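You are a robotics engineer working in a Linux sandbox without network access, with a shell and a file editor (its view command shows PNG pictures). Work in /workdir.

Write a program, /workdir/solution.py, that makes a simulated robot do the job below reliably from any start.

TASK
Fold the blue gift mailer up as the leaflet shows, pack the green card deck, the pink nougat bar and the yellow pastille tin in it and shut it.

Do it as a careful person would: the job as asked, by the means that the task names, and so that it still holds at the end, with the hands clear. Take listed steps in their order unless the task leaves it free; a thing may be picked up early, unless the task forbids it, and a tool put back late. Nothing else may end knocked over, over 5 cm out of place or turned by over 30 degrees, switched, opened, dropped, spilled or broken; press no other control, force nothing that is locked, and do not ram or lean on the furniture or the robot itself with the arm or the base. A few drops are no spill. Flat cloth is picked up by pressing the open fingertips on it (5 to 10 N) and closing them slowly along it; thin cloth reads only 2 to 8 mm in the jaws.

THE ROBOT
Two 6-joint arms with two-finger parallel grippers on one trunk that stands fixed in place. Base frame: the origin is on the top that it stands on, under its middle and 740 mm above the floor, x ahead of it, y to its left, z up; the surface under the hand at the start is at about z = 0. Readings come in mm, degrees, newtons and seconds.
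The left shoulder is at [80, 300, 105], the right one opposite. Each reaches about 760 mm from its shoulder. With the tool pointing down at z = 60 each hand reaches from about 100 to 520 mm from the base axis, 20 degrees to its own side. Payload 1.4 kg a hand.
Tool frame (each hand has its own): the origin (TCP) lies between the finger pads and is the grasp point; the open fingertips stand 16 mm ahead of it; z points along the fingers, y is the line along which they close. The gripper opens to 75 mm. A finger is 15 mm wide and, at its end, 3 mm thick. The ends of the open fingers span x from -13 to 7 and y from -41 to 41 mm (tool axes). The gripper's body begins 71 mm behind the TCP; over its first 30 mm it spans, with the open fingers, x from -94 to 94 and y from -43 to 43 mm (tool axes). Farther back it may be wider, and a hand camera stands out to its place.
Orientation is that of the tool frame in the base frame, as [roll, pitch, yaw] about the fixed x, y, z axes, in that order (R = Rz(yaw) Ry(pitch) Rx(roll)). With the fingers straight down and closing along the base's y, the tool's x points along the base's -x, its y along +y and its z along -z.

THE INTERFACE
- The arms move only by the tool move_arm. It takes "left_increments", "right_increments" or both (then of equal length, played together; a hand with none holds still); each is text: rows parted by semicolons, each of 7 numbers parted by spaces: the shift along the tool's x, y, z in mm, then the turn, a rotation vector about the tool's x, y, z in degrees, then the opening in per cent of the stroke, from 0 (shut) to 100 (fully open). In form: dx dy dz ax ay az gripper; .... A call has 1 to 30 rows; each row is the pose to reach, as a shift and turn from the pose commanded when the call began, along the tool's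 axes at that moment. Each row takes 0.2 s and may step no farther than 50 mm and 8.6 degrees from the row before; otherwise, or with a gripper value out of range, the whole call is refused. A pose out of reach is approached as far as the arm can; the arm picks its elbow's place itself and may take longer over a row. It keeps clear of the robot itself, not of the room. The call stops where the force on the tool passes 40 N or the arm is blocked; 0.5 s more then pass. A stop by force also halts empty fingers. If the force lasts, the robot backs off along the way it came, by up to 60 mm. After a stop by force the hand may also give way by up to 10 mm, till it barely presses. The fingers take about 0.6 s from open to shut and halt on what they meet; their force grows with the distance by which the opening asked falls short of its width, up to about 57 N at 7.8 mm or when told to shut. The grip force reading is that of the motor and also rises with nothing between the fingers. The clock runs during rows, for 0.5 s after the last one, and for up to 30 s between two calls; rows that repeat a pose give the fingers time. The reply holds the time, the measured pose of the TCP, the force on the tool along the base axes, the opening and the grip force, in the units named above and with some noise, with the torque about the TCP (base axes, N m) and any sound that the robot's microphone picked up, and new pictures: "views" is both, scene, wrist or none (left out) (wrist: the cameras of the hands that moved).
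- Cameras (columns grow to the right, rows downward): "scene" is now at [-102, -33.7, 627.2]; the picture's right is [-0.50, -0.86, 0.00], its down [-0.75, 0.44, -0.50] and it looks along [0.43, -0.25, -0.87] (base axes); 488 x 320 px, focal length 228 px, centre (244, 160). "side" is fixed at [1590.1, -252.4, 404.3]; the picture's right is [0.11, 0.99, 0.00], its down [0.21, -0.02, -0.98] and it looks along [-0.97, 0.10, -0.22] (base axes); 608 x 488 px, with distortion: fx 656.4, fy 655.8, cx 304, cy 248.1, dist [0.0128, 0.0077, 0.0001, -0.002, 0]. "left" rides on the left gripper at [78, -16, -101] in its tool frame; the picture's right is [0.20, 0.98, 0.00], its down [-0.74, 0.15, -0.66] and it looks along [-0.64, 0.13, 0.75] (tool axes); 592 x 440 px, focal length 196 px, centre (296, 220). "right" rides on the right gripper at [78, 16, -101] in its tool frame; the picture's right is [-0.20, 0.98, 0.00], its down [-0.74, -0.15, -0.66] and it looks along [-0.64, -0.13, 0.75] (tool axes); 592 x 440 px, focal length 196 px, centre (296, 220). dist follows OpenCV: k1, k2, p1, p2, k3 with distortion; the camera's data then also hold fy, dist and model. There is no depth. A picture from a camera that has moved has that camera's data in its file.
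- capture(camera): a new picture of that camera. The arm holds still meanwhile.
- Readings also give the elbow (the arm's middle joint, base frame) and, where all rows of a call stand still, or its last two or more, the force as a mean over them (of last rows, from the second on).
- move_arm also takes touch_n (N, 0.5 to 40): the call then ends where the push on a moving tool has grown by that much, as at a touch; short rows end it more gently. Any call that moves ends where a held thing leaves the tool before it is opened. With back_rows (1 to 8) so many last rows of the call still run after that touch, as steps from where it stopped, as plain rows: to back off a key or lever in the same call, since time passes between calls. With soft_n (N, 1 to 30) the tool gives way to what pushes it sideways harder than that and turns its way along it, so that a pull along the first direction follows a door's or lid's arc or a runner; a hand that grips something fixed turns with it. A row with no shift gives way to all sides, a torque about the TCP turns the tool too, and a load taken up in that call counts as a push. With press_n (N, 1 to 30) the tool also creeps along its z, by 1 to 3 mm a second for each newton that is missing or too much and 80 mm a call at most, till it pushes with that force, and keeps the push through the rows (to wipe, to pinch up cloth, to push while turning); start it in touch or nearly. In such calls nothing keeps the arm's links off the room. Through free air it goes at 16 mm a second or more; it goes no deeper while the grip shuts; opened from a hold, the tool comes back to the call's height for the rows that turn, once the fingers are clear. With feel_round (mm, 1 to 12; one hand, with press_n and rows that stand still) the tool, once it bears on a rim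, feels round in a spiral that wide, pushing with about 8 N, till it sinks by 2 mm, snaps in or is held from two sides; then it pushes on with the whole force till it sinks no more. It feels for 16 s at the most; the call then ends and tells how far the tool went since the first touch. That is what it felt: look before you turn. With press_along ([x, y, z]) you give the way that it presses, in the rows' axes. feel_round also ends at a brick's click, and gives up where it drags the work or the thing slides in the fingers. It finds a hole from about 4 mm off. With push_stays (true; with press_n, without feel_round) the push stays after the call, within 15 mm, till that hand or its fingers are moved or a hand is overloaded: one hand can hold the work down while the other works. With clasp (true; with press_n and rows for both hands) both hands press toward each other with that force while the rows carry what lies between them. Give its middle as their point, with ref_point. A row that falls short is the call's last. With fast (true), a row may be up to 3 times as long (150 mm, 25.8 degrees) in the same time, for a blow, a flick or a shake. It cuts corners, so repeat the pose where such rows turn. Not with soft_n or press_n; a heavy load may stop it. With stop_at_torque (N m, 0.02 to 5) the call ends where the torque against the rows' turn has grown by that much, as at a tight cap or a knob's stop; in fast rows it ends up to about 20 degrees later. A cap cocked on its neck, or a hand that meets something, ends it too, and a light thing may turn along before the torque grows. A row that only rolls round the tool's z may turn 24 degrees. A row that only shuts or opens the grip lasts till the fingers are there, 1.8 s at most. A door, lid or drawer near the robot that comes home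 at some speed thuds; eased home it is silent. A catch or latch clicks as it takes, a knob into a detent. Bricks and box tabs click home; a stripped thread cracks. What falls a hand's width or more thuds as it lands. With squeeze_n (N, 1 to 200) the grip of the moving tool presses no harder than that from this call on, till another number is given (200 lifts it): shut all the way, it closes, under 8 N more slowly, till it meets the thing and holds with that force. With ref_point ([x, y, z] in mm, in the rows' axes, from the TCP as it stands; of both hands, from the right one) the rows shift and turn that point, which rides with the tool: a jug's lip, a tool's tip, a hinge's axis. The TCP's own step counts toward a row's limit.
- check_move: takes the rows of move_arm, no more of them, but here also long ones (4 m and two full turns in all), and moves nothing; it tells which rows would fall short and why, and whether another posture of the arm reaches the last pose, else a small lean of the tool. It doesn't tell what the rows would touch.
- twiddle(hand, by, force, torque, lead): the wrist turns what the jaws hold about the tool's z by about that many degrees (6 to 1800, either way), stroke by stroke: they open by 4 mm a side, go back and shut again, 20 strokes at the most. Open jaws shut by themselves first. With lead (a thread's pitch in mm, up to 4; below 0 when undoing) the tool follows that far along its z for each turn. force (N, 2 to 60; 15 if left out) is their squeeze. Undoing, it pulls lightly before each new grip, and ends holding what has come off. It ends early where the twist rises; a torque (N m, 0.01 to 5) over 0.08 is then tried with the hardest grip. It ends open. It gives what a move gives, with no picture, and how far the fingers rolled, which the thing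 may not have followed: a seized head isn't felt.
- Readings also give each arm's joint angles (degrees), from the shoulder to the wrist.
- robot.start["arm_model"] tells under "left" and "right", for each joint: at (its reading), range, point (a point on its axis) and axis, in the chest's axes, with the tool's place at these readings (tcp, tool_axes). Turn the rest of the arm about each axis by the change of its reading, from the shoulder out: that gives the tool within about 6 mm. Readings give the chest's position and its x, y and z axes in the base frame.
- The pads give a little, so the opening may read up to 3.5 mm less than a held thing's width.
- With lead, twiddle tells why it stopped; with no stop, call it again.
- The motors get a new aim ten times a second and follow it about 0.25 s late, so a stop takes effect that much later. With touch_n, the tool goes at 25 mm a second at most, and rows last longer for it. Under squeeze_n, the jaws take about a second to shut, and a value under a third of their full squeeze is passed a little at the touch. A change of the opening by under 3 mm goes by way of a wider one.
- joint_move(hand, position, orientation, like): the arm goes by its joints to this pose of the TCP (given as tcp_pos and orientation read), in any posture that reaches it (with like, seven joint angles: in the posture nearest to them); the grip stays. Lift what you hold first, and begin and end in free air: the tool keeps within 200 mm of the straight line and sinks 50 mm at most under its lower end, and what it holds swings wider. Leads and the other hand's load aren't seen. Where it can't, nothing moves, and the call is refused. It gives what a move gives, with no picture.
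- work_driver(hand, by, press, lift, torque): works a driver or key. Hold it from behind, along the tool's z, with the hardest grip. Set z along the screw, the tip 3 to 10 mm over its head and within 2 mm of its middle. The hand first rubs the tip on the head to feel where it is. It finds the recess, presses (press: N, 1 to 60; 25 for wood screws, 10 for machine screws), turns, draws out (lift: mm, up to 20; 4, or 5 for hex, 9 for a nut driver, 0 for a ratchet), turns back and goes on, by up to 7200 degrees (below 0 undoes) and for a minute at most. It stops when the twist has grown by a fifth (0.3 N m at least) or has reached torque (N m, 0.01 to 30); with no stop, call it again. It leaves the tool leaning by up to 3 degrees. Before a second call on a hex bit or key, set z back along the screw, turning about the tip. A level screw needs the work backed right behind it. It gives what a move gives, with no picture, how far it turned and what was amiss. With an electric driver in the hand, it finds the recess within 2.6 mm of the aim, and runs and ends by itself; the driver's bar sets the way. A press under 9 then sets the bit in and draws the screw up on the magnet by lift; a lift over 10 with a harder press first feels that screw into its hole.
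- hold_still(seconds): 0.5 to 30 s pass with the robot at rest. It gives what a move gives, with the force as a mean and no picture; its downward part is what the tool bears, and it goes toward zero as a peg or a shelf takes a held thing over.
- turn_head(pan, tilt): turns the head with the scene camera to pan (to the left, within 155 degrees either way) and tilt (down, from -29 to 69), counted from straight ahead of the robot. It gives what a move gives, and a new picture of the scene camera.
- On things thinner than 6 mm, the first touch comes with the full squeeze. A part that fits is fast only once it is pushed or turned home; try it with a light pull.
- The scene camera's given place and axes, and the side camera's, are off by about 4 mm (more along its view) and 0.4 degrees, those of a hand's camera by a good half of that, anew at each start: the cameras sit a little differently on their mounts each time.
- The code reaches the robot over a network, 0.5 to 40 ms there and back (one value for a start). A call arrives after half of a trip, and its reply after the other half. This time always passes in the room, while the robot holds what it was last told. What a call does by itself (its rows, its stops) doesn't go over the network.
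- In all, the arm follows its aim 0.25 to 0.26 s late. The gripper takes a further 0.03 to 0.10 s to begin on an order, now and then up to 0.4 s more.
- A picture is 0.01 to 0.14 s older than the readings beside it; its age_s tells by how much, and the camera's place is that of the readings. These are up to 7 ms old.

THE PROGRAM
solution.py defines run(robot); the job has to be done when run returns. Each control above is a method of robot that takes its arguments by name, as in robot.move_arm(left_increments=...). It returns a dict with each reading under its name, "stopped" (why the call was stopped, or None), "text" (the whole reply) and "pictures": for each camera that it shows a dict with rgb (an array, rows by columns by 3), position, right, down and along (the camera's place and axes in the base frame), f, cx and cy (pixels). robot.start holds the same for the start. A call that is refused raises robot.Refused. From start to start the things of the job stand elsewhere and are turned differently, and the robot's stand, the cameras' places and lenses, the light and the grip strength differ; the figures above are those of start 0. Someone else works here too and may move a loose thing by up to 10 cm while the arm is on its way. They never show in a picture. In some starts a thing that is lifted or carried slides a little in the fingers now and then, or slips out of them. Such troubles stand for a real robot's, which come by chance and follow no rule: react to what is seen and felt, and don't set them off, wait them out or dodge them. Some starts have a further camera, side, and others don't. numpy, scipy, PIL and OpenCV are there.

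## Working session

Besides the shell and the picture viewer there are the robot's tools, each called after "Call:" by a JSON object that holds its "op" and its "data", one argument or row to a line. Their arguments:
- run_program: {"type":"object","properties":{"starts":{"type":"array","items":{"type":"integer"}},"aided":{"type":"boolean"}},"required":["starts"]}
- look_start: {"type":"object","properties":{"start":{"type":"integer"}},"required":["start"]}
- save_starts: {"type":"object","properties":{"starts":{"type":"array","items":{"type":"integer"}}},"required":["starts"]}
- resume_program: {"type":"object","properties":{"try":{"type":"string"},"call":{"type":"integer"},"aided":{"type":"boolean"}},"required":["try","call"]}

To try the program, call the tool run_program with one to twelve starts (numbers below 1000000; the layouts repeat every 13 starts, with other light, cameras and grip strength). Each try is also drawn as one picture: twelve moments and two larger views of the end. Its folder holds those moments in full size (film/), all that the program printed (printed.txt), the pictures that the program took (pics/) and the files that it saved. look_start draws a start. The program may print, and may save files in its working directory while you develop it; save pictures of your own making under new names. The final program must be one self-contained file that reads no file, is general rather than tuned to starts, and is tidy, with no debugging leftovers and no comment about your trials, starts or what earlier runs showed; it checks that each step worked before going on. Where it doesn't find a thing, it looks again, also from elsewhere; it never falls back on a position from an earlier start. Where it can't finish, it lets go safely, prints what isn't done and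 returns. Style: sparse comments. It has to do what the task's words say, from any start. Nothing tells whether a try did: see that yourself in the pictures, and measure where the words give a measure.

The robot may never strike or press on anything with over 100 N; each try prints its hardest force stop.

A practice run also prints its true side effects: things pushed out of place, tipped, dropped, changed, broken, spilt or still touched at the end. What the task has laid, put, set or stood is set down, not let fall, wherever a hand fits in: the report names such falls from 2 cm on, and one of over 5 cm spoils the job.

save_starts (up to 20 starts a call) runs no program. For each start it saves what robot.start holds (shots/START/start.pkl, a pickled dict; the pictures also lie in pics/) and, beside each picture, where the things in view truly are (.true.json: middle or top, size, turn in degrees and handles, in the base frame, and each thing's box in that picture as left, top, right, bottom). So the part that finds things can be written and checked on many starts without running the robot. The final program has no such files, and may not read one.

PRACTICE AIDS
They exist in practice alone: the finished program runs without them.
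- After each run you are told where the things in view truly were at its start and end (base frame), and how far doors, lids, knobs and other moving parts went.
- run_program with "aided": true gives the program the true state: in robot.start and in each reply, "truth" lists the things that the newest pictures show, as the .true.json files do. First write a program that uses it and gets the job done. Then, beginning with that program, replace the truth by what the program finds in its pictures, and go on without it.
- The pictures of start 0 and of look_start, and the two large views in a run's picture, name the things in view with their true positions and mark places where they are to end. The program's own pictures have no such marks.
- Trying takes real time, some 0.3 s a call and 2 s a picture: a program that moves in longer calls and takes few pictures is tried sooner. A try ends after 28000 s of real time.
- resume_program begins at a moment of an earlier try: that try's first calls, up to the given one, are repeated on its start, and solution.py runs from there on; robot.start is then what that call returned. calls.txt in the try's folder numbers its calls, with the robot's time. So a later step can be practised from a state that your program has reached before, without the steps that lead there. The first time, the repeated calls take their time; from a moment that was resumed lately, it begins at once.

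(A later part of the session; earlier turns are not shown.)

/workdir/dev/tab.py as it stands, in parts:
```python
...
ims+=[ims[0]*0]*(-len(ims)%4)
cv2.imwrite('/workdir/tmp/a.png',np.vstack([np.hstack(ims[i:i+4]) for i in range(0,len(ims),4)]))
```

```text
truly, at the start (base frame, mm): blue gift mailer middle [138.0, 33.0, 2.0], turned -98.0 degrees; green card deck middle [321.0, 248.0, 8.0], turned 161.0 degrees; blue gift mailer inside top [142.0, 32.0, 3.0], turned -98.0 degrees; pink nougat bar middle [253.0, -231.0, 8.0], turned -38.0 degrees; yellow pastille tin middle [183.0, -369.0, 8.0], turned -122.0 degrees; mailer leaflet middle [434.0, -370.0, 133.0], turned -90.0 degrees; blue gift mailer right lid wing middle [299.0, -101.0, 2.0], turned to 0.0 degrees (shut 90.0, open 0.0); blue gift mailer left lid wing middle [331.0, 114.0, 2.0], turned to 0.0 degrees (shut 90.0, open 0.0); blue gift mailer right back ear middle [209.0, -93.0, 2.0], turned to 0.0 degrees (shut 90.0, open 0.0); blue gift mailer left back ear middle [243.0, 132.0, 2.0], turned to 0.0 degrees (shut 90.0, open 0.0); blue gift mailer right inner wall middle [107.0, -174.0, 2.0], turned to 0.0 degrees (shut 90.0, open 0.0); blue gift mailer left inner wall middle [169.0, 240.0, 2.0], turned to 0.0 degrees (shut 90.0, open 0.0); blue gift mailer right wall top middle [113.0, -135.0, 2.0], turned to 0.0 degrees (shut 90.0, open 0.0); blue gift mailer left wall top middle [163.0, 201.0, 2.0], turned to 0.0 degrees (shut 90.0, open 0.0); blue gift mailer right outer wall middle [119.0, -96.0, 2.0], turned to -0.0 degrees (shut 90.0, open 0.0); blue gift mailer left outer wall middle [157.0, 161.0, 2.0], turned to -0.0 degrees (shut 90.0, open 0.0)
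truly, at the end (base frame, mm): blue gift mailer middle [253.0, -26.0, 2.0], turned -95.0 degrees; green card deck middle [256.0, -29.0, 11.0], turned 86.0 degrees; pink nougat bar middle [255.0, -26.0, 27.0], turned -95.0 degrees; yellow pastille tin middle [256.0, -28.0, 43.0], turned -96.0 degrees; mailer leaflet middle [434.0, -370.0, 133.0], turned -90.0 degrees; blue gift mailer right wall top middle [245.0, -116.0, 75.0], turned to 89.1 degrees (shut 90.0, open 0.0); blue gift mailer right outer wall middle [245.0, -119.0, 38.0], turned to 89.6 degrees (shut 90.0, open 0.0); oak napkin tray middle [210.0, 635.0, 18.0], turned -90.0 degrees; blue gift mailer right inner wall middle [245.0, -112.0, 39.0], turned to 90.4 degrees (shut 90.0, open 0.0); blue gift mailer right lid wing middle [247.0, -108.0, 46.0], turned to 89.2 degrees (shut 90.0, open 0.0); blue gift mailer right front ear middle [212.0, -112.0, 39.0], turned to 89.4 degrees (shut 90.0, open 0.0); blue gift mailer left wall top middle [261.0, 64.0, 75.0], turned to 89.2 degrees (shut 90.0, open 0.0); blue gift mailer left outer wall middle [262.0, 67.0, 38.0], turned to 89.6 degrees (shut 90.0, open 0.0); blue gift mailer left inner wall middle [261.0, 60.0, 39.0], turned to 90.2 degrees (shut 90.0, open 0.0); blue gift mailer left lid wing middle [262.0, 56.0, 46.0], turned to 89.2 degrees (shut 90.0, open 0.0); blue gift mailer left back ear middle [291.0, 61.0, 36.0], turned to 89.5 degrees (shut 90.0, open 0.0)
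truly, parts that move: blue gift mailer right lid wing turns from 90 (shut) to 0 (open) degrees: 0 at the start, 0 to 95.3 on the way, 89.2 at the end; blue gift mailer left lid wing turns from 90 (shut) to 0 (open) degrees: 0 at the start, -0.9 to 119.8 on the way, 89.2 at the end; blue gift mailer right back ear turns from 90 (shut) to 0 (open) degrees: 0 at the start, 0 to 162.4 on the way, 89.4 at the end; blue gift mailer left back ear turns from 90 (shut) to 0 (open) degrees: 0 at the start, 0 to 153.7 on the way, 89.5 at the end; blue gift mailer right inner wall turns from 90 (shut) to 0 (open) degrees: 0 at the start, 0 to 107.4 on the way, 90.4 at the end; blue gift mailer left inner wall turns from 90 (shut) to 0 (open) degrees: 0 at the start, 0 to 109.5 on the way, 90.2 at the end; blue gift mailer right wall top turns from 90 (shut) to 0 (open) degrees: 0 at the start, -0.3 to 99.2 on the way, 89.1 at the end; blue gift mailer left wall top turns from 90 (shut) to 0 (open) degrees: 0 at the start, -0.1 to 98 on the way, 89.2 at the end

start 150: the program ran to its end; ended at 887 s after 451 calls; force stops 0; side effects: none; picture: runs/088_start150/film.png
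truly, at the start (base frame, mm): blue gift mailer middle [397.0, -223.0, 2.0], turned 145.0 degrees; green card deck middle [390.0, -536.0, 8.0], turned 82.0 degrees; blue gift mailer inside top [395.0, -226.0, 3.0], turned 145.0 degrees; pink nougat bar middle [107.0, -98.0, 8.0], turned 75.0 degrees; yellow pastille tin middle [108.0, 66.0, 8.0], turned -43.0 degrees; blue gift mailer back wall middle [345.0, -297.0, 2.0], turned to -0.0 degrees (shut 90.0, open 0.0); blue gift mailer left back ear middle [439.0, -362.0, 2.0], turned to 0.0 degrees (shut 90.0, open 0.0); blue gift mailer left outer wall middle [503.0, -298.0, 2.0], turned to -0.0 degrees (shut 90.0, open 0.0); blue gift mailer lid middle [294.0, -370.0, 2.0], turned to -0.0 degrees (shut 90.0, open 0.0); blue gift mailer left lid wing middle [383.0, -432.0, 2.0], turned to 0.0 degrees (shut 90.0, open 0.0); blue gift mailer left wall top middle [536.0, -321.0, 2.0], turned to 0.0 degrees (shut 90.0, open 0.0); blue gift mailer front wall middle [449.0, -149.0, 2.0], turned to -0.0 degrees (shut 90.0, open 0.0); blue gift mailer right back ear middle [253.0, -230.0, 2.0], turned to 0.0 degrees (shut 90.0, open 0.0); blue gift mailer left front ear middle [542.0, -216.0, 2.0], turned to -0.0 degrees (shut 90.0, open 0.0); blue gift mailer left inner wall middle [568.0, -344.0, 2.0], turned to 0.0 degrees (shut 90.0, open 0.0); blue gift mailer right outer wall middle [291.0, -148.0, 2.0], turned to -0.0 degrees (shut 90.0, open 0.0)
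truly, at the end (base frame, mm): blue gift mailer middle [248.0, -24.0, 2.0], turned -96.0 degrees; green card deck middle [250.0, -24.0, 11.0], turned -97.0 degrees; blue gift mailer inside top [252.0, -24.0, 3.0], turned -96.0 degrees; pink nougat bar middle [247.0, -28.0, 27.0], turned 84.0 degrees; yellow pastille tin middle [248.0, -27.0, 43.0], turned -96.0 degrees; blue gift mailer right wall top middle [239.0, -114.0, 75.0], turned to 88.9 degrees (shut 90.0, open 0.0); blue gift mailer right outer wall middle [239.0, -117.0, 38.0], turned to 89.6 degrees (shut 90.0, open 0.0); blue gift mailer right back ear middle [268.0, -117.0, 36.0], turned to 89.5 degrees (shut 90.0, open 0.0); blue gift mailer right inner wall middle [239.0, -110.0, 39.0], turned to 90.6 degrees (shut 90.0, open 0.0); blue gift mailer right lid wing middle [241.0, -106.0, 47.0], turned to 89.2 degrees (shut 90.0, open 0.0); blue gift mailer right front ear middle [205.0, -110.0, 39.0], turned to 89.7 degrees (shut 90.0, open 0.0); blue gift mailer left wall top middle [257.0, 66.0, 75.0], turned to 87.8 degrees (shut 90.0, open 0.0); blue gift mailer left front ear middle [223.0, 69.0, 39.0], turned to 89.5 degrees (shut 90.0, open 0.0); blue gift mailer left outer wall middle [257.0, 69.0, 38.0], turned to 89.6 degrees (shut 90.0, open 0.0); blue gift mailer left inner wall middle [256.0, 62.0, 39.0], turned to 91.6 degrees (shut 90.0, open 0.0); blue gift mailer left lid wing middle [258.0, 58.0, 47.0], turned to 89.2 degrees (shut 90.0, open 0.0)
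truly, parts that move: blue gift mailer back wall turns from 90 (shut) to 0 (open) degrees: -0 at the start, -0.1 to 133.2 on the way, 90.7 at the end; blue gift mailer left back ear turns from 90 (shut) to 0 (open) degrees: 0 at the start, 0 to 155.2 on the way, 89.5 at the end; blue gift mailer left outer wall turns from 90 (shut) to 0 (open) degrees: -0 at the start, -0.2 to 90.3 on the way, 89.6 at the end; blue gift mailer lid turns from 90 (shut) to 0 (open) degrees: -0 at the start, -2.1 to 90 on the way, 90 at the end; blue gift mailer left lid wing turns from 90 (shut) to 0 (open) degrees: 0 at the start, -1.7 to 113.6 on the way, 89.2 at the end; blue gift mailer left wall top turns from 90 (shut) to 0 (open) degrees: 0 at the start, -0.1 to 99.5 on the way, 87.8 at the end; blue gift mailer front wall turns from 90 (shut) to 0 (open) degrees: -0 at the start, -0 to 134.4 on the way, 83.5 at the end; blue gift mailer right back ear turns from 90 (shut) to 0 (open) degrees: 0 at the start, 0 to 157.3 on the way, 89.5 at the end

start 151: the program ran to its end; ended at 1004 s after 530 calls; force stops 0; side effects: none; picture: runs/088_start151/film.png
truly, at the start (base frame, mm): blue gift mailer middle [405.0, -198.0, 2.0], turned 119.0 degrees; green card deck middle [295.0, -547.0, 8.0], turned -46.0 degrees; blue gift mailer inside top [402.0, -200.0, 3.0], turned 119.0 degrees; pink nougat bar middle [98.0, -78.0, 8.0], turned -85.0 degrees; yellow pastille tin middle [191.0, 125.0, 8.0], turned 93.0 degrees; blue gift mailer left back ear middle [382.0, -341.0, 2.0], turned to 0.0 degrees (shut 90.0, open 0.0); blue gift mailer left outer wall middle [468.0, -312.0, 2.0], turned to -0.0 degrees (shut 90.0, open 0.0); blue gift mailer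 back wall middle [326.0, -242.0, 2.0], turned to -0.0 degrees (shut 90.0, open 0.0); blue gift mailer left wall top middle [487.0, -347.0, 2.0], turned to 0.0 degrees (shut 90.0, open 0.0); blue gift mailer left lid wing middle [301.0, -380.0, 2.0], turned to 0.0 degrees (shut 90.0, open 0.0); blue gift mailer left inner wall middle [506.0, -381.0, 2.0], turned to 0.0 degrees (shut 90.0, open 0.0); blue gift mailer left front ear middle [538.0, -255.0, 2.0], turned to -0.0 degrees (shut 90.0, open 0.0); blue gift mailer lid middle [248.0, -285.0, 2.0], turned to -0.0 degrees (shut 90.0, open 0.0); blue gift mailer front wall middle [484.0, -155.0, 2.0], turned to -0.0 degrees (shut 90.0, open 0.0); blue gift mailer right back ear middle [272.0, -141.0, 2.0], turned to 0.0 degrees (shut 90.0, open 0.0); blue gift mailer right outer wall middle [343.0, -84.0, 2.0], turned to -0.0 degrees (shut 90.0, open 0.0)
truly, at the end (base frame, mm): blue gift mailer middle [270.0, 10.0, 2.0], turned -86.0 degrees; green card deck middle [272.0, 12.0, 11.0], turned 94.0 degrees; blue gift mailer inside top [274.0, 10.0, 3.0], turned -86.0 degrees; pink nougat bar middle [272.0, 6.0, 27.0], turned -87.0 degrees; yellow pastille tin middle [276.0, 28.0, 43.0], turned -87.0 degrees; blue gift mailer left wall top middle [264.0, 100.0, 75.0], turned to 89.1 degrees (shut 90.0, open 0.0); blue gift mailer right wall top middle [276.0, -80.0, 75.0], turned to 89.4 degrees (shut 90.0, open 0.0); blue gift mailer left outer wall middle [264.0, 103.0, 38.0], turned to 89.6 degrees (shut 90.0, open 0.0); blue gift mailer right front ear middle [244.0, -82.0, 38.0], turned to 89.5 degrees (shut 90.0, open 0.0); blue gift mailer right outer wall middle [276.0, -84.0, 38.0], turned to 89.6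 degrees (shut 90.0, open 0.0); blue gift mailer left front ear middle [232.0, 98.0, 38.0], turned to 89.5 degrees (shut 90.0, open 0.0); blue gift mailer left back ear middle [294.0, 101.0, 36.0], turned to 89.5 degrees (shut 90.0, open 0.0); blue gift mailer left inner wall middle [265.0, 96.0, 39.0], turned to 90.3 degrees (shut 90.0, open 0.0); blue gift mailer left lid wing middle [267.0, 92.0, 46.0], turned to 89.2 degrees (shut 90.0, open 0.0); blue gift mailer right inner wall middle [276.0, -77.0, 39.0], turned to 90.1 degrees (shut 90.0, open 0.0); blue gift mailer right lid wing middle [277.0, -72.0, 46.0], turned to 89.2 degrees (shut 90.0, open 0.0)
truly, parts that move: blue gift mailer left back ear turns from 90 (shut) to 0 (open) degrees: 0 at the start, 0 to 152.7 on the way, 89.5 at the end; blue gift mailer left outer wall turns from 90 (shut) to 0 (open) degrees: -0 at the start, -0 to 90.3 on the way, 89.6 at the end; blue gift mailer back wall turns from 90 (shut) to 0 (open) degrees: -0 at the start, -0 to 134.1 on the way, 91 at the end; blue gift mailer left wall top turns from 90 (shut) to 0 (open) degrees: 0 at the start, -0.1 to 95.4 on the way, 89.1 at the end; blue gift mailer left lid wing turns from 90 (shut) to 0 (open) degrees: 0 at the start, -1.4 to 125.8 on the way, 89.2 at the end; blue gift mailer left inner wall turns from 90 (shut) to 0 (open) degrees: 0 at the start, 0 to 110.8 on the way, 90.3 at the end; blue gift mailer left front ear turns from 90 (shut) to 0 (open) degrees: -0 at the start, -1.4 to 164.6 on the way, 89.5 at the end; blue gift mailer lid turns from 90 (shut) to 0 (open) degrees: -0 at the start, -2.4 to 90.6 on the way, 90.6 at the end

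start 152: the program ran to its end; ended at 1001 s after 463 calls; force stops 0; side effects: none; picture: runs/088_start152/film.png
truly, at the start (base frame, mm): blue gift mailer middle [160.0, 92.0, 2.0], turned -107.0 degrees; green card deck middle [360.0, 268.0, 8.0], turned 113.0 degrees; blue gift mailer inside top [164.0, 90.0, 3.0], turned -107.0 degrees; pink nougat bar middle [252.0, -257.0, 8.0], turned -119.0 degrees; yellow pastille tin middle [203.0, -416.0, 8.0], turned -38.0 degrees; mailer leaflet middle [442.0, -349.0, 133.0], turned -90.0 degrees; blue gift mailer left lid wing middle [362.0, 145.0, 2.0], turned to 0.0 degrees (shut 90.0, open 0.0); blue gift mailer left back ear middle [278.0, 175.0, 2.0], turned to 0.0 degrees (shut 90.0, open 0.0); blue gift mailer left inner wall middle [220.0, 292.0, 2.0], turned to 0.0 degrees (shut 90.0, open 0.0); blue gift mailer left wall top middle [209.0, 254.0, 2.0], turned to 0.0 degrees (shut 90.0, open 0.0); blue gift mailer left outer wall middle [197.0, 216.0, 2.0], turned to -0.0 degrees (shut 90.0, open 0.0); blue gift mailer right lid wing middle [300.0, -64.0, 2.0], turned to 0.0 degrees (shut 90.0, open 0.0); blue gift mailer lid middle [332.0, 40.0, 2.0], turned to -0.0 degrees (shut 90.0, open 0.0); blue gift mailer right back ear middle [212.0, -43.0, 2.0], turned to 0.0 degrees (shut 90.0, open 0.0); blue gift mailer back wall middle [247.0, 65.0, 2.0], turned to -0.0 degrees (shut 90.0, open 0.0); blue gift mailer right inner wall middle [100.0, -109.0, 2.0], turned to 0.0 degrees (shut 90.0, open 0.0)
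truly, at the end (base frame, mm): blue gift mailer middle [250.0, -15.0, 2.0], turned -88.0 degrees; green card deck middle [249.0, -13.0, 11.0], turned 91.0 degrees; blue gift mailer inside top [254.0, -15.0, 3.0], turned -88.0 degrees; pink nougat bar middle [249.0, -12.0, 27.0], turned -88.0 degrees; yellow pastille tin middle [253.0, -33.0, 43.0], turned 92.0 degrees; mailer leaflet middle [442.0, -349.0, 133.0], turned -90.0 degrees; blue gift mailer right wall top middle [254.0, -105.0, 75.0], turned to 90.6 degrees (shut 90.0, open 0.0); oak napkin tray middle [210.0, 635.0, 18.0], turned -90.0 degrees; blue gift mailer right outer wall middle [254.0, -108.0, 38.0], turned to 89.6 degrees (shut 90.0, open 0.0); blue gift mailer right front ear middle [221.0, -106.0, 39.0], turned to 89.5 degrees (shut 90.0, open 0.0); blue gift mailer right inner wall middle [254.0, -101.0, 39.0], turned to 88.8 degrees (shut 90.0, open 0.0); blue gift mailer right back ear middle [283.0, -104.0, 36.0], turned to 89.5 degrees (shut 90.0, open 0.0); blue gift mailer left wall top middle [246.0, 75.0, 75.0], turned to 89.8 degrees (shut 90.0, open 0.0); blue gift mailer left outer wall middle [246.0, 79.0, 38.0], turned to 89.6 degrees (shut 90.0, open 0.0); blue gift mailer left back ear middle [276.0, 76.0, 36.0], turned to 89.5 degrees (shut 90.0, open 0.0); blue gift mailer left front ear middle [213.0, 74.0, 39.0], turned to 89.5 degrees (shut 90.0, open 0.0)
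truly, parts that move: blue gift mailer left lid wing turns from 90 (shut) to 0 (open) degrees: 0 at the start, -0.5 to 121.5 on the way, 89.2 at the end; blue gift mailer left back ear turns from 90 (shut) to 0 (open) degrees: 0 at the start, 0 to 151.8 on the way, 89.5 at the end; blue gift mailer left inner wall turns from 90 (shut) to 0 (open) degrees: 0 at the start, 0 to 109.9 on the way, 89.6 at the end; blue gift mailer left wall top turns from 90 (shut) to 0 (open) degrees: 0 at the start, -0.1 to 98.8 on the way, 89.8 at the end; blue gift mailer left outer wall turns from 90 (shut) to 0 (open) degrees: -0 at the start, -0 to 90.3 on the way, 89.6 at the end; blue gift mailer right lid wing turns from 90 (shut) to 0 (open) degrees: 0 at the start, 0 to 94.2 on the way, 89.2 at the end; blue gift mailer lid turns from 90 (shut) to 0 (open) degrees: -0 at the start, -0.7 to 90.3 on the way, 90.3 at the end; blue gift mailer right back ear turns from 90 (shut) to 0 (open) degrees: 0 at the start, 0 to 157.9 on the way, 89.5 at the end
```

```bash
cd /workdir; cp solution.py tmp/solution_088.py; wc -c runs/088_start*/printed.txt; ls runs/088_start141 runs/088_start141/film; grep -n -i 'stop' runs/088_start*/calls.txt | cut -c1-260 | head -30; sed -n 1,3p runs/088_start141/calls.txt | cut -c1-200
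```

```text
0 runs/088_start141/printed.txt
0 runs/088_start142/printed.txt
0 runs/088_start143/printed.txt
0 runs/088_start144/printed.txt
0 runs/088_start145/printed.txt
0 runs/088_start146/printed.txt
0 runs/088_start147/printed.txt
0 runs/088_start148/printed.txt
0 runs/088_start149/printed.txt
0 runs/088_start150/printed.txt
0 runs/088_start151/printed.txt
0 runs/088_start152/printed.txt
0 total
runs/088_start141:
calls.txt
film
film.png
pics
printed.txt
solution.py

runs/088_start141/film:
00_0s.png
01_196s.png
02_510s.png
03_789s.png
04_902s.png
05_982s.png
06_1176s.png
07_1216s.png
08_1264s.png
09_1327s.png
10_1390s.png
11_1428s.png
1 2.2 s move_arm
2 2.9 s joint_move
3 3.6 s joint_move
```

View /workdir/runs/088_start141/film.png

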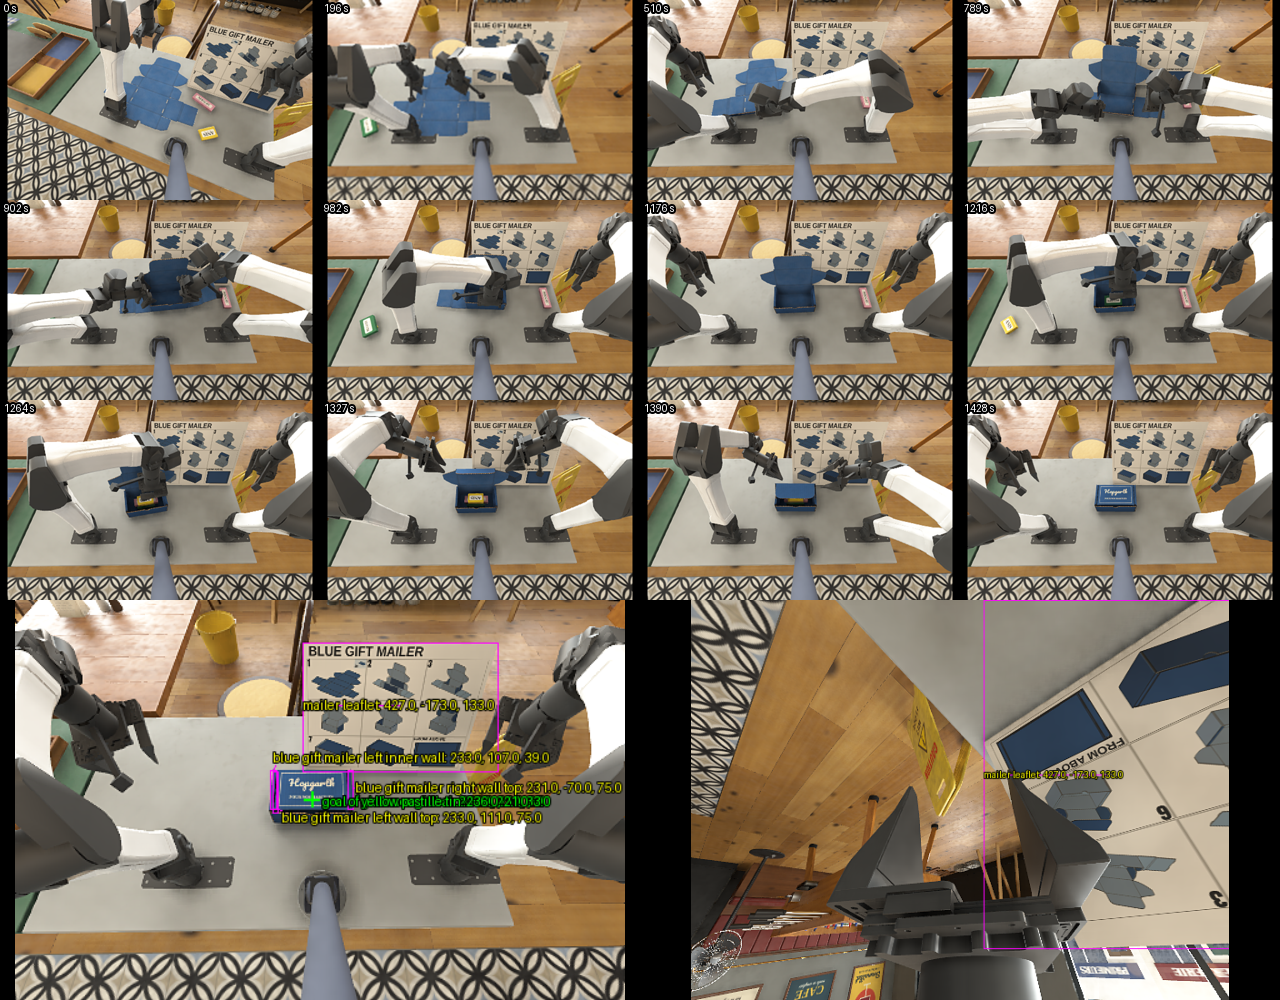

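```bash
cd /workdir; rm -f tmp/a.png; cat > dev/ends.py <<'E'
import sys,glob,cv2,numpy as np
ims=[]
for d in sys.argv[1:]:
    im=cv2.imread(sorted(glob.glob(d+'/film/*.png'))[-1]); h,w=im.shape[:2]
    b=im.astype(int); m=(b[...,0]-b[...,2]>35)&(b[...,0]>60); m[:int(h*.42)]=0; m[int(h*.62):]=0; m[:,:int(w*.4)]=0; m[:,int(w*.6):]=0
    y,x=[int(np.median(v)) for v in np.nonzero(m)]; r=int(w*.1); q=int(r*.75)
    c=cv2.resize(im[y-q:y+q,x-r:x+r],(360,270),interpolation=cv2.INTER_CUBIC); c=(255*(c/255)**.7).astype('uint8')
    cv2.putText(c,d[-3:],(5,20),0,.7,(0,0,255),2); ims.append(c)
while len(ims)%4: ims.append(ims[0]*0)
cv2.imwrite('tmp/a.png',np.vstack([np.hstack(ims[i:i+4]) for i in range(0,len(ims),4)]))
E
python dev/ends.py runs/088_start*
```

```text
(no output)
```

View /workdir/tmp/a.png

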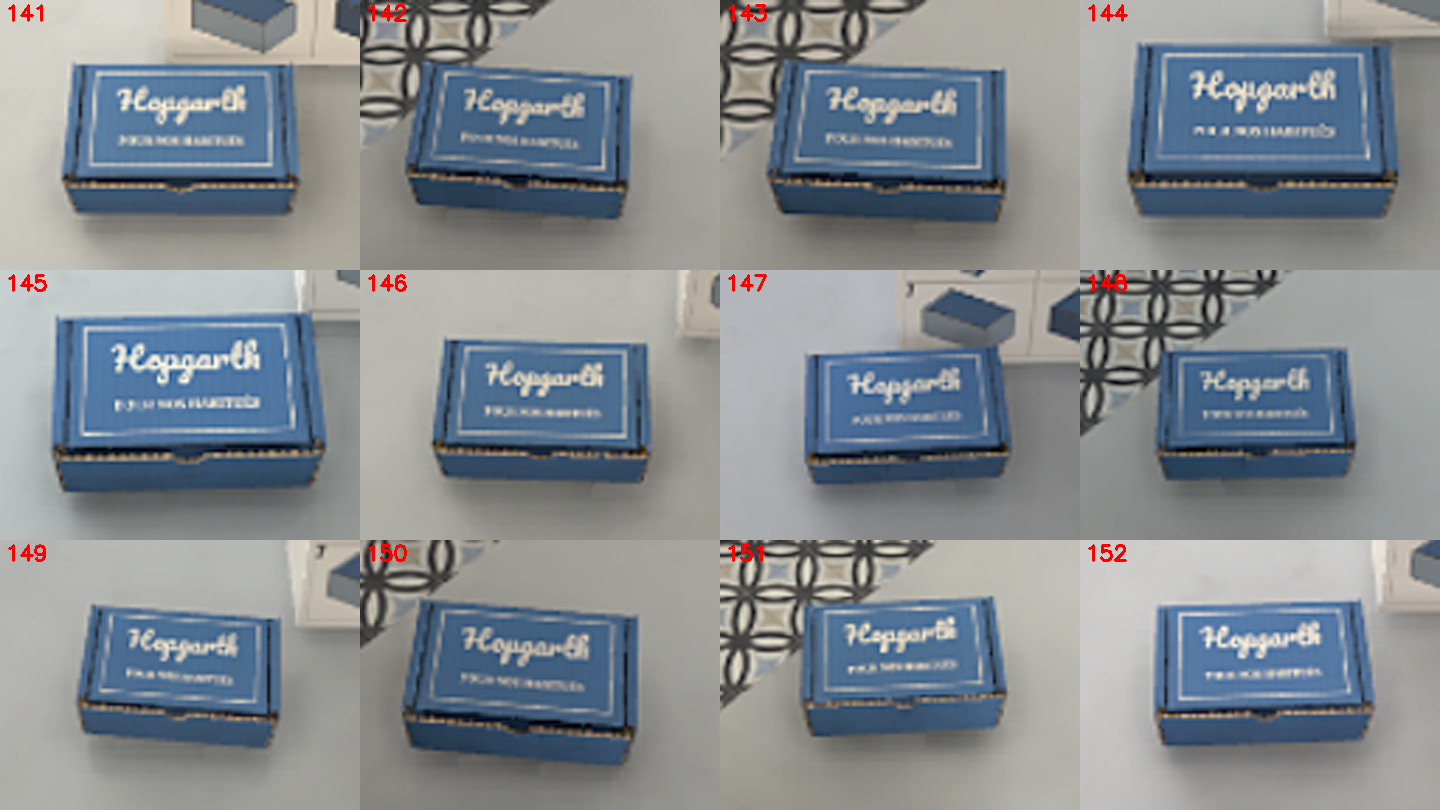

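```bash
cd /workdir; rm -f tmp/a.png; cat > dev/strip.py <<'E'
import sys,glob,cv2,os,numpy as np
d,lo,hi,n=sys.argv[1],*map(int,sys.argv[2:5])
T={int(l.split()[0]):l.split()[1] for l in open(d+'/calls.txt') if l[0].isdigit()}
fs=[f for f in sorted(glob.glob(d+'/pics/*_scene.png')) if lo<=int(os.path.basename(f)[:3])<=hi]
print(len(fs),[int(os.path.basename(f)[:3]) for f in fs])
fs=[fs[i] for i in sorted(set(np.linspace(0,len(fs)-1,n).astype(int)))]
ims=[]
for f in fs:
    c=cv2.resize(cv2.imread(f),(366,240)); k=int(os.path.basename(f)[:3]); cv2.putText(c,f'{k} {T.get(k)}',(5,20),0,.6,(0,0,255),2); ims.append(c)
while len(ims)%4: ims.append(ims[0]*0)
cv2.imwrite('tmp/a.png',np.vstack([np.hstack(ims[i:i+4]) for i in range(0,len(ims),4)]))
E
python dev/strip.py runs/088_start141 10 340 20
```

```text
38 [11, 16, 19, 20, 21, 27, 32, 35, 36, 37, 72, 77, 82, 87, 103, 117, 125, 160, 165, 171, 207, 212, 219, 232, 241, 242, 254, 266, 273, 278, 279, 287, 300, 308, 316, 324, 331, 339]
```

View /workdir/tmp/a.png

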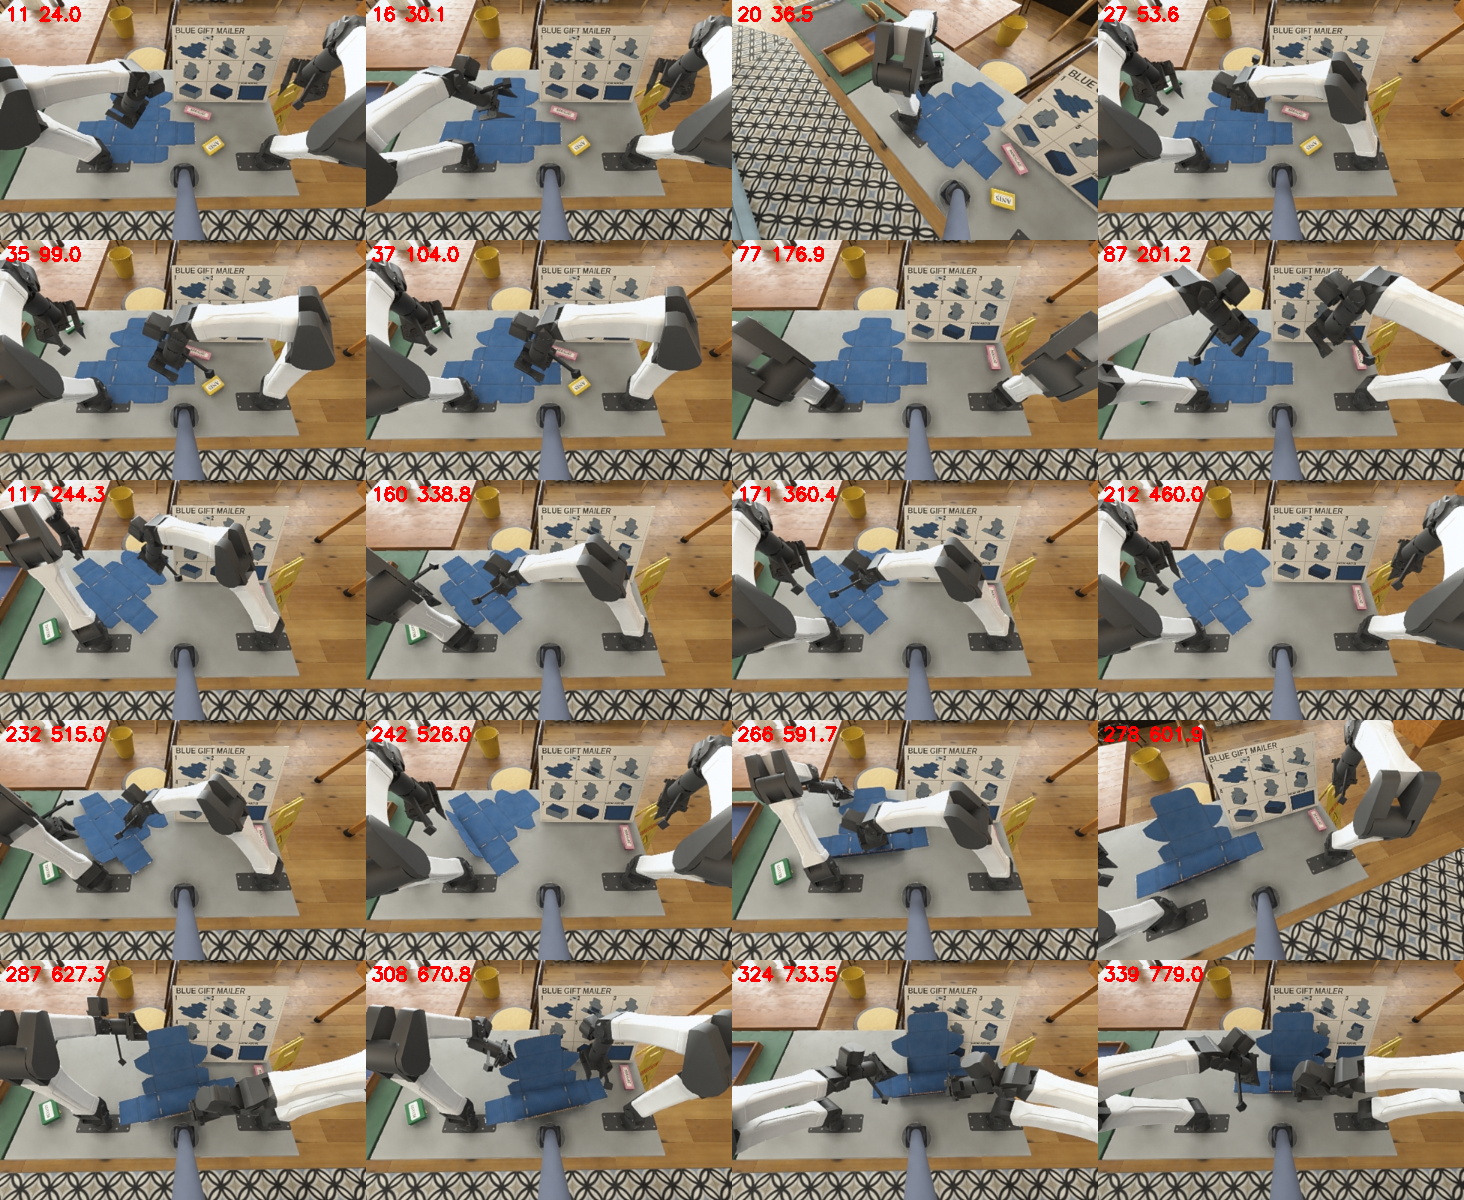

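```bash
cd /workdir; sed -n '1,/^def take_front/p' src/e_fold.py; sed -n '117,242p' runs/088_start141/calls.txt | awk '{printf "%s:%s ", $1, substr($4,1,3)}'; ls runs/088_start141/pics | grep png | awk -F_ '$1>=117 && $1<=242' | tr '\n' ' '
```

```text
# ---------------------------------------------------------------- the front wall

PINS = [tool((x, 38, CARD + 3), azimuth, lean, spin) for x, lean in ((-15, 30), (-35, 20), (-35, 40))
        for spin in (90, 135, 45) for azimuth in (0, -25)]
WALKS = list(itertools.product(HANDS, (42, 62, -42)))
WALK_OPENING = 44
WORK_AREA = [(120, -150), (170, -255), (290, -255), (310, 0), (280, 305), (150, 305), (120, 200)]
CRAMPED_AREA = [(60, -150), *WORK_AREA, (60, 200)]


def on_front(finger, angle, under, yaw, roll, lean):
    """A right hand with one finger against the front wall, its tip reaching that far under the wall's edge."""
    pose = turn(yaw * Z) @ turn(roll * Y) @ tool((0, 0, 0), 90, lean)
    radius, under = (73, under) if angle + lean < 90 else (73 - under, 0)
    point = apply(fold({"front": angle})["front"], (23 * finger, -54 - radius, 0))
    return shift(*point) @ pose @ shift(-5, -finger * (WALK_OPENING / 2 + 1), under)


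# Poses and pushes by which the fingertips lift the wall's edge by friction, in turns, and then fold the wall.
LANDING = shift(y=-4, z=0.5) @ on_front(-1, 0, 0, -4, -2, 0)
WALK = [(on_front(*pace), 7) for pace in (
    (-1, 0, 0.5, -4, -2, 0), (-1, 1.2, 0, -4, -2, 0), (-1, 3, 0, -4, 3.5, 0), (1, 3, 2.8, 4, 3.5, 0),
    (1, 6, 2.8, 4, -4.5, 3), (-1, 6, 6.3, -4, -4.5, 5), (-1, 13, 6.3, -4, 9, 8), (1, 13, 13, 6, 9, 10),
    (1, 26, 12, 10, 4, 10))]
ARC = [(on_front(1, angle, 12, np.interp(angle, (26, 90), (10, 0)), 0, np.interp(angle, (80, 120), (10, 3))),
        np.interp(angle, (26, 70), (5.5, 1.5))) for angle in np.linspace(36, 139, 11)]


def walk_ease(rig, box, hand, offset):
    """The best way for the other hand to pin the base while this one folds the front wall, with its ease."""
    poses = [box @ mirrored(hand, shift(offset) @ pose) for pose, _ in ARC[::-2] + [(shift(z=25) @ LANDING, 0)] + WALK]
    ease = rig.ease(hand, poses, rig.room(hand, WALK_OPENING, rig.fixtures, REST, floor=-20))
    if ease < 0:
        return ease - 20, None
    wall = [slab(fold({"front": 137}, box)["front"], PANELS["front"][3])] + rig.fixtures
    rooms = [rig.room(OTHER[hand], 0, wall, rig.belief.aim(hand, pose)[0], floor=-20) for pose in poses[:7:3]]
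    room, pin = rig.best([mirrored(hand, pin) for pin in PINS], lambda pin: rig.ease(
        OTHER[hand], [shift(z=z) @ box @ pin for z in (0, 30)], lambda q: min(room(q) for room in rooms)), 20)
    return min(ease, room), pin


def best_place(rig, angles, borne, regions, cost, ease, enough):
    """The pose of the mailer, folded to these angles, that best weighs the ease of the work against a cost.

    It stands clear with the borne points on the table. Regions give the least and most x, y and yaw to start from."""
    def free(box):
        there = apply(box, shape)
        return fixture_gap(rig, there) > 10 and feet_gap(there) > 55 and inside_table(rig, apply(box, borne)).min() > 15

    def some(low, high, count, origin=np.eye(4)):
        boxes = (origin @ planar(*place) for place in rig.random.uniform(low, high, (40 * count, 3)))
        return itertools.islice(filter(free, boxes), count)

    def worth(box):
        return min(enough, ease(box), 1.5 * fixture_gap(rig, apply(box, shape)) - 14) - cost(box)

    shape, leaders = rim_points(angles), []
    places = [box for region in regions for box in some(*region, 300 // len(regions))]
    for reach in np.outer((1, 0.6, 0.4, 0.2, 0), (30, 30, 10)):
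        for box in sorted(places, key=cost):
            if leaders and leaders[0][0] >= enough - cost(box):
                break
            leaders = sorted([*leaders, (worth(box), box)], key=lambda pair: -pair[0])[:5]
        places = [box for _, leader in leaders for box in some(-reach, reach, 12, leader)]
    if not leaders:
        raise Trouble("there is no room to work")
    return leaders[0][1]


def way_length(a, b):
    return norm([*(a - b)[:2, 3], 2 * turn_of(inv(a) @ b)[2]])


def front_ease(rig, box):
    return rig.best(WALKS, lambda walk: walk_ease(rig, box, *walk)[0], 18)[0]


def front_place(rig, near):
    """A pose of the blank at which the hands have room to fold its front wall."""
    def cost(box):
        return way_length(box, near) / 70 + way_length(box, rig.belief.box) / 140

    regions = [((190, -200, -120), (340, 240, -60))] * 4 + [((250, 250, -150), (330, 330, -120))]
    return best_place(rig, {}, PANELS["back"][3], regions, cost, lambda box: front_ease(rig, box), 18)


def fold_front(rig):
    belief = rig.belief
    rig.rest()
    walks = sorted(WALKS, key=lambda walk: -body_gap(
        belief.aim(walk[0], belief.box @ mirrored(walk[0], shift(walk[1]) @ LANDING))[0]))
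    _, (hand, offset) = rig.best(walks, lambda walk: walk_ease(rig, belief.box, *walk)[0], 12)
    other, pin = OTHER[hand], walk_ease(rig, belief.box, hand, offset)[1]
    if pin is None:
        raise Trouble("the front wall is out of reach")

    def place(pose):
        return belief.box @ mirrored(hand, shift(offset) @ pose)

    def steps(course, speed, down=0, wait=0):
        return [Step(rig.pushing(hand, place(pose), push * belief.box[:3, 1] - down * Z), None, speed, wait)
                for pose, push in course]

    rig.travel(other, shift(z=30) @ belief.box @ pin, 0)
    check(rig, other, "scene", moved=1)
    rig.go(other, Step(shift(z=6) @ belief.box @ pin))
    rig.press(other, belief.box @ pin, CARD, 22)
    for _ in range(3):
        rig.travel(hand, place(shift(0, -5, 25) @ LANDING), WALK_OPENING)
        check(rig, hand, moved=1)
        rig.go(hand, Step(shift(z=5) @ place(LANDING), speed=60))
        rig.touch(hand, place(LANDING), 0)
        rig.go(hand, *steps(WALK[:1], 60, 9), *steps(WALK[:2], 10), *steps(WALK[2:], 60, wait=0.2))
        if gauge(rig, "front", (0, 40), hand) > 16:
            break
        rig.go(hand, Step(place(shift(0, -10, 25) @ LANDING)))
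    else:
        raise Trouble("no finger got under the front wall")
    rig.go(hand, *steps(ARC, 60), Step(wait=4), *steps(ARC[:2:-1], 100), Step(place(shift(0, -12, 18) @ ARC[3][0])))
    rig.go(other, Step(shift(z=30) @ belief.box @ pin))
    gauge(rig, "front", (0, 100), hand, other)
    rig.rest()


def raise_front(rig):
    later = lid_place(rig)
    place = front_place(rig, later)
    lifter = np.vstack(hand_shapes("left", 0)[:5])
    rig.work_areas = [WORK_AREA if fixture_gap(rig, apply(BEND_PLACE, FLAT)) > 50 else CRAMPED_AREA,
                      apply(place @ shift(y=-30), PANELS["front"][3]),
                      np.vstack([apply(later @ shift(x) @ LID_ENTRY, lifter) for x in (0, -40)])]
    clear_area(rig, slide_way(rig, place) + [blend(place, later, 0.5), later])
    slide(rig, place, lambda box: front_ease(rig, box))
    fold_front(rig)


# ---------------------------------------------------------------- the back wall

WING_TIP = np.array([146, 202, 0])
TILT = turn(-9 * X, WING_TIP) @ turn(10 * Y, WING_TIP)
LID_ENTRY = mirrored("left", tool((54, 268, 5), 160, 57, -90))
FRONT_GRIPS = [tool((x, -54, 50), 180, lean, spin) for x, lean in ((55, 30), (55, 10), (45, -15), (-30, -10))
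               for spin in (180, 0)]
SIDE_GRIPS = [tool((52, -54, 51), 180, lean, 180) for lean in (38, 22, 46)]
BASE_PINS = [tool((55, y, CARD), *attitude) for y, *attitude in (
    (0, 135, 20, 120), (-12, 150, 20, 135), (-12, 165, 30, 150), (0, 165, 40, 150))]
SIDE_PIN = tool((208, 25, CARD), 90, 0, 180)
BEND_PLACE = planar(218, 10, -88)
PROPPED = 62
FINGER_EDGES = np.array([(x, side * thick, z) for a, b in zip(FINGER, FINGER[1:4])
                         for z, low, thick in np.linspace(a, b, 12) for x in (low, 5) for side in (1, -1)])


def on_wall(hand, box, front, grip):
    return box @ turn((90 - front) * X, PANELS["front"][1]) @ mirrored(hand, grip)


def grip_ease(rig, hand, boxes, front, grips=FRONT_GRIPS):
    """A hand's best grip on the front wall for taking the mailer through these poses, with its ease."""
    room = rig.room(hand, 30, rig.fixtures, REST, floor=-15)
    boxes = [*boxes, shift(z=40) @ boxes[0]]
    return rig.best(grips, lambda grip: rig.ease(hand, [on_wall(hand, box, front, grip) for box in boxes], room), 20)


def grips_card(rig, hand):
    return rig.openings[hand] == 0 and 0.8 < rig.width(hand) < 6


def holds_front(rig, hand):
    return grips_card(rig, hand) and hand in rig.grasps and hand not in rig.loads


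def take_front(rig, hand, boxes, grips):
117:mov 118:mov 119:mov 120:cap 121:mov 122:mov 123:cap 124:mov 125:mov 126:mov 127:mov 128:cap 129:mov 130:mov 131:cap 132:mov 133:mov 134:mov 135:mov 136:mov 137:cap 138:mov 139:mov 140:mov 141:cap 142:cap 143:cap 144:mov 145:mov 146:cap 147:cap 148:cap 149:mov 150:cap 151:cap 152:mov 153:mov 154:mov 155:mov 156:mov 157:cap 158:mov 159:mov 160:mov 161:mov 162:mov 163:cap 164:mov 165:mov 166:cap 167:mov 168:mov 169:mov 170:mov 171:mov 172:cap 173:mov 174:mov 175:cap 176:mov 177:mov 178:mov 179:mov 180:mov 181:cap 182:mov 183:mov 184:mov 185:cap 186:cap 187:cap 188:mov 189:mov 190:cap 191:cap 192:cap 193:mov 194:mov 195:cap 196:cap 197:mov 198:mov 199:mov 200:mov 201:mov 202:cap 203:mov 204:mov 205:mov 206:mov 207:mov 208:cap 209:cap 210:mov 211:mov 212:mov 213:cap 214:cap 215:mov 216:mov 217:tur 218:tur 219:mov 220:cap 221:mov 222:mov 223:mov 224:mov 225:mov 226:cap 227:mov 228:mov 229:cap 230:cap 231:mov 232:mov 233:mov 234:mov 235:mov 236:mov 237:mov 238:mov 239:mov 240:mov 241:cap 242:cap 117_scene.png 118_left.png 119_right.png 124_right.png 125_scene.png 131_left.png 137_left.png 140_left.png 146_left.png 149_left.png 155_left.png 160_scene.png 161_left.png 162_right.png 165_scene.png 166_left.png 167_right.png 170_right.png 171_scene.png 177_left.png 184_left.png 187_left.png 193_left.png 196_left.png 203_left.png 207_scene.png 208_left.png 209_right.png 212_scene.png 213_left.png 214_right.png 218_right.png 219_scene.png 225_left.png 231_left.png 232_scene.png 236_left.png 237_right.png 241_scene.png 242_scene.png 
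```

```bash
cd /workdir; rm -f tmp/a.png; python - <<'E'
import cv2,numpy as np
ims=[]
for k in (131,137,146,155,184,193,203,225,231):
    c=cv2.imread(f'runs/088_start141/pics/{k}_left.png')[60:400,60:540]; c=(255*(c/255)**.7).astype('uint8'); cv2.putText(c,str(k),(5,20),0,.7,(0,0,255),2); ims.append(c)
cv2.imwrite('tmp/a.png',np.vstack([np.hstack(ims[i:i+3]) for i in range(0,9,3)]))
E
for d in runs/08[5-7]_start*; do echo -n "${d:5} L$(( ${d:14} % 13 )): "; grep -A3 '> gauge front (0,40)' $d/out.txt | grep -o '(0,40) [lr]\|< gauge.*' | tr '\n' ' ' | sed 's/(0,40) //g;s/< gauge//g'; echo; done
```

```text
085_start77 L12: r  28.3 
085_start79 L1: l  25.1 
085_start80 L2: 
085_start81 L3: r  28.2 
085_start82 L4: l  18.8 
085_start83 L5: r  27.7 
085_start84 L6: r  27.2 
085_start85 L7: r  29.1 
085_start86 L8: r  23.0 
085_start87 L9: l  28.5 
085_start88 L10: l  -0.8 l  -0.7 l  -1.2 l 
085_start89 L11: l  -0.7 l  17.3 
086_start101 L10: l  -1.2 l  -0.4 l 
086_start102 L11: l  -0.2 l  24.7 
086_start106 L2: l  30.5 
086_start108 L4: l  26.0 
086_start114 L10: 
086_start115 L11: 
086_start90 L12: r  28.7 
086_start91 L0: r  29.0 
086_start92 L1: l 
086_start93 L2: l  28.1 
086_start94 L3: r  29.7 
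086_start95 L4: l 
087_start117 L0: r 
087_start118 L1: l  23.7 
087_start119 L2: l  27.5 
087_start120 L3: r  26.8 
087_start121 L4: l  29.1 
087_start122 L5: r  29.3 
087_start126 L9: r  28.2 
087_start127 L10: l 
087_start128 L11: l  -1.2 l  -0.9 l  24.2 
087_start131 L1: l 
087_start134 L4: l  19.3 
087_start140 L10: l  -0.7 l 
```

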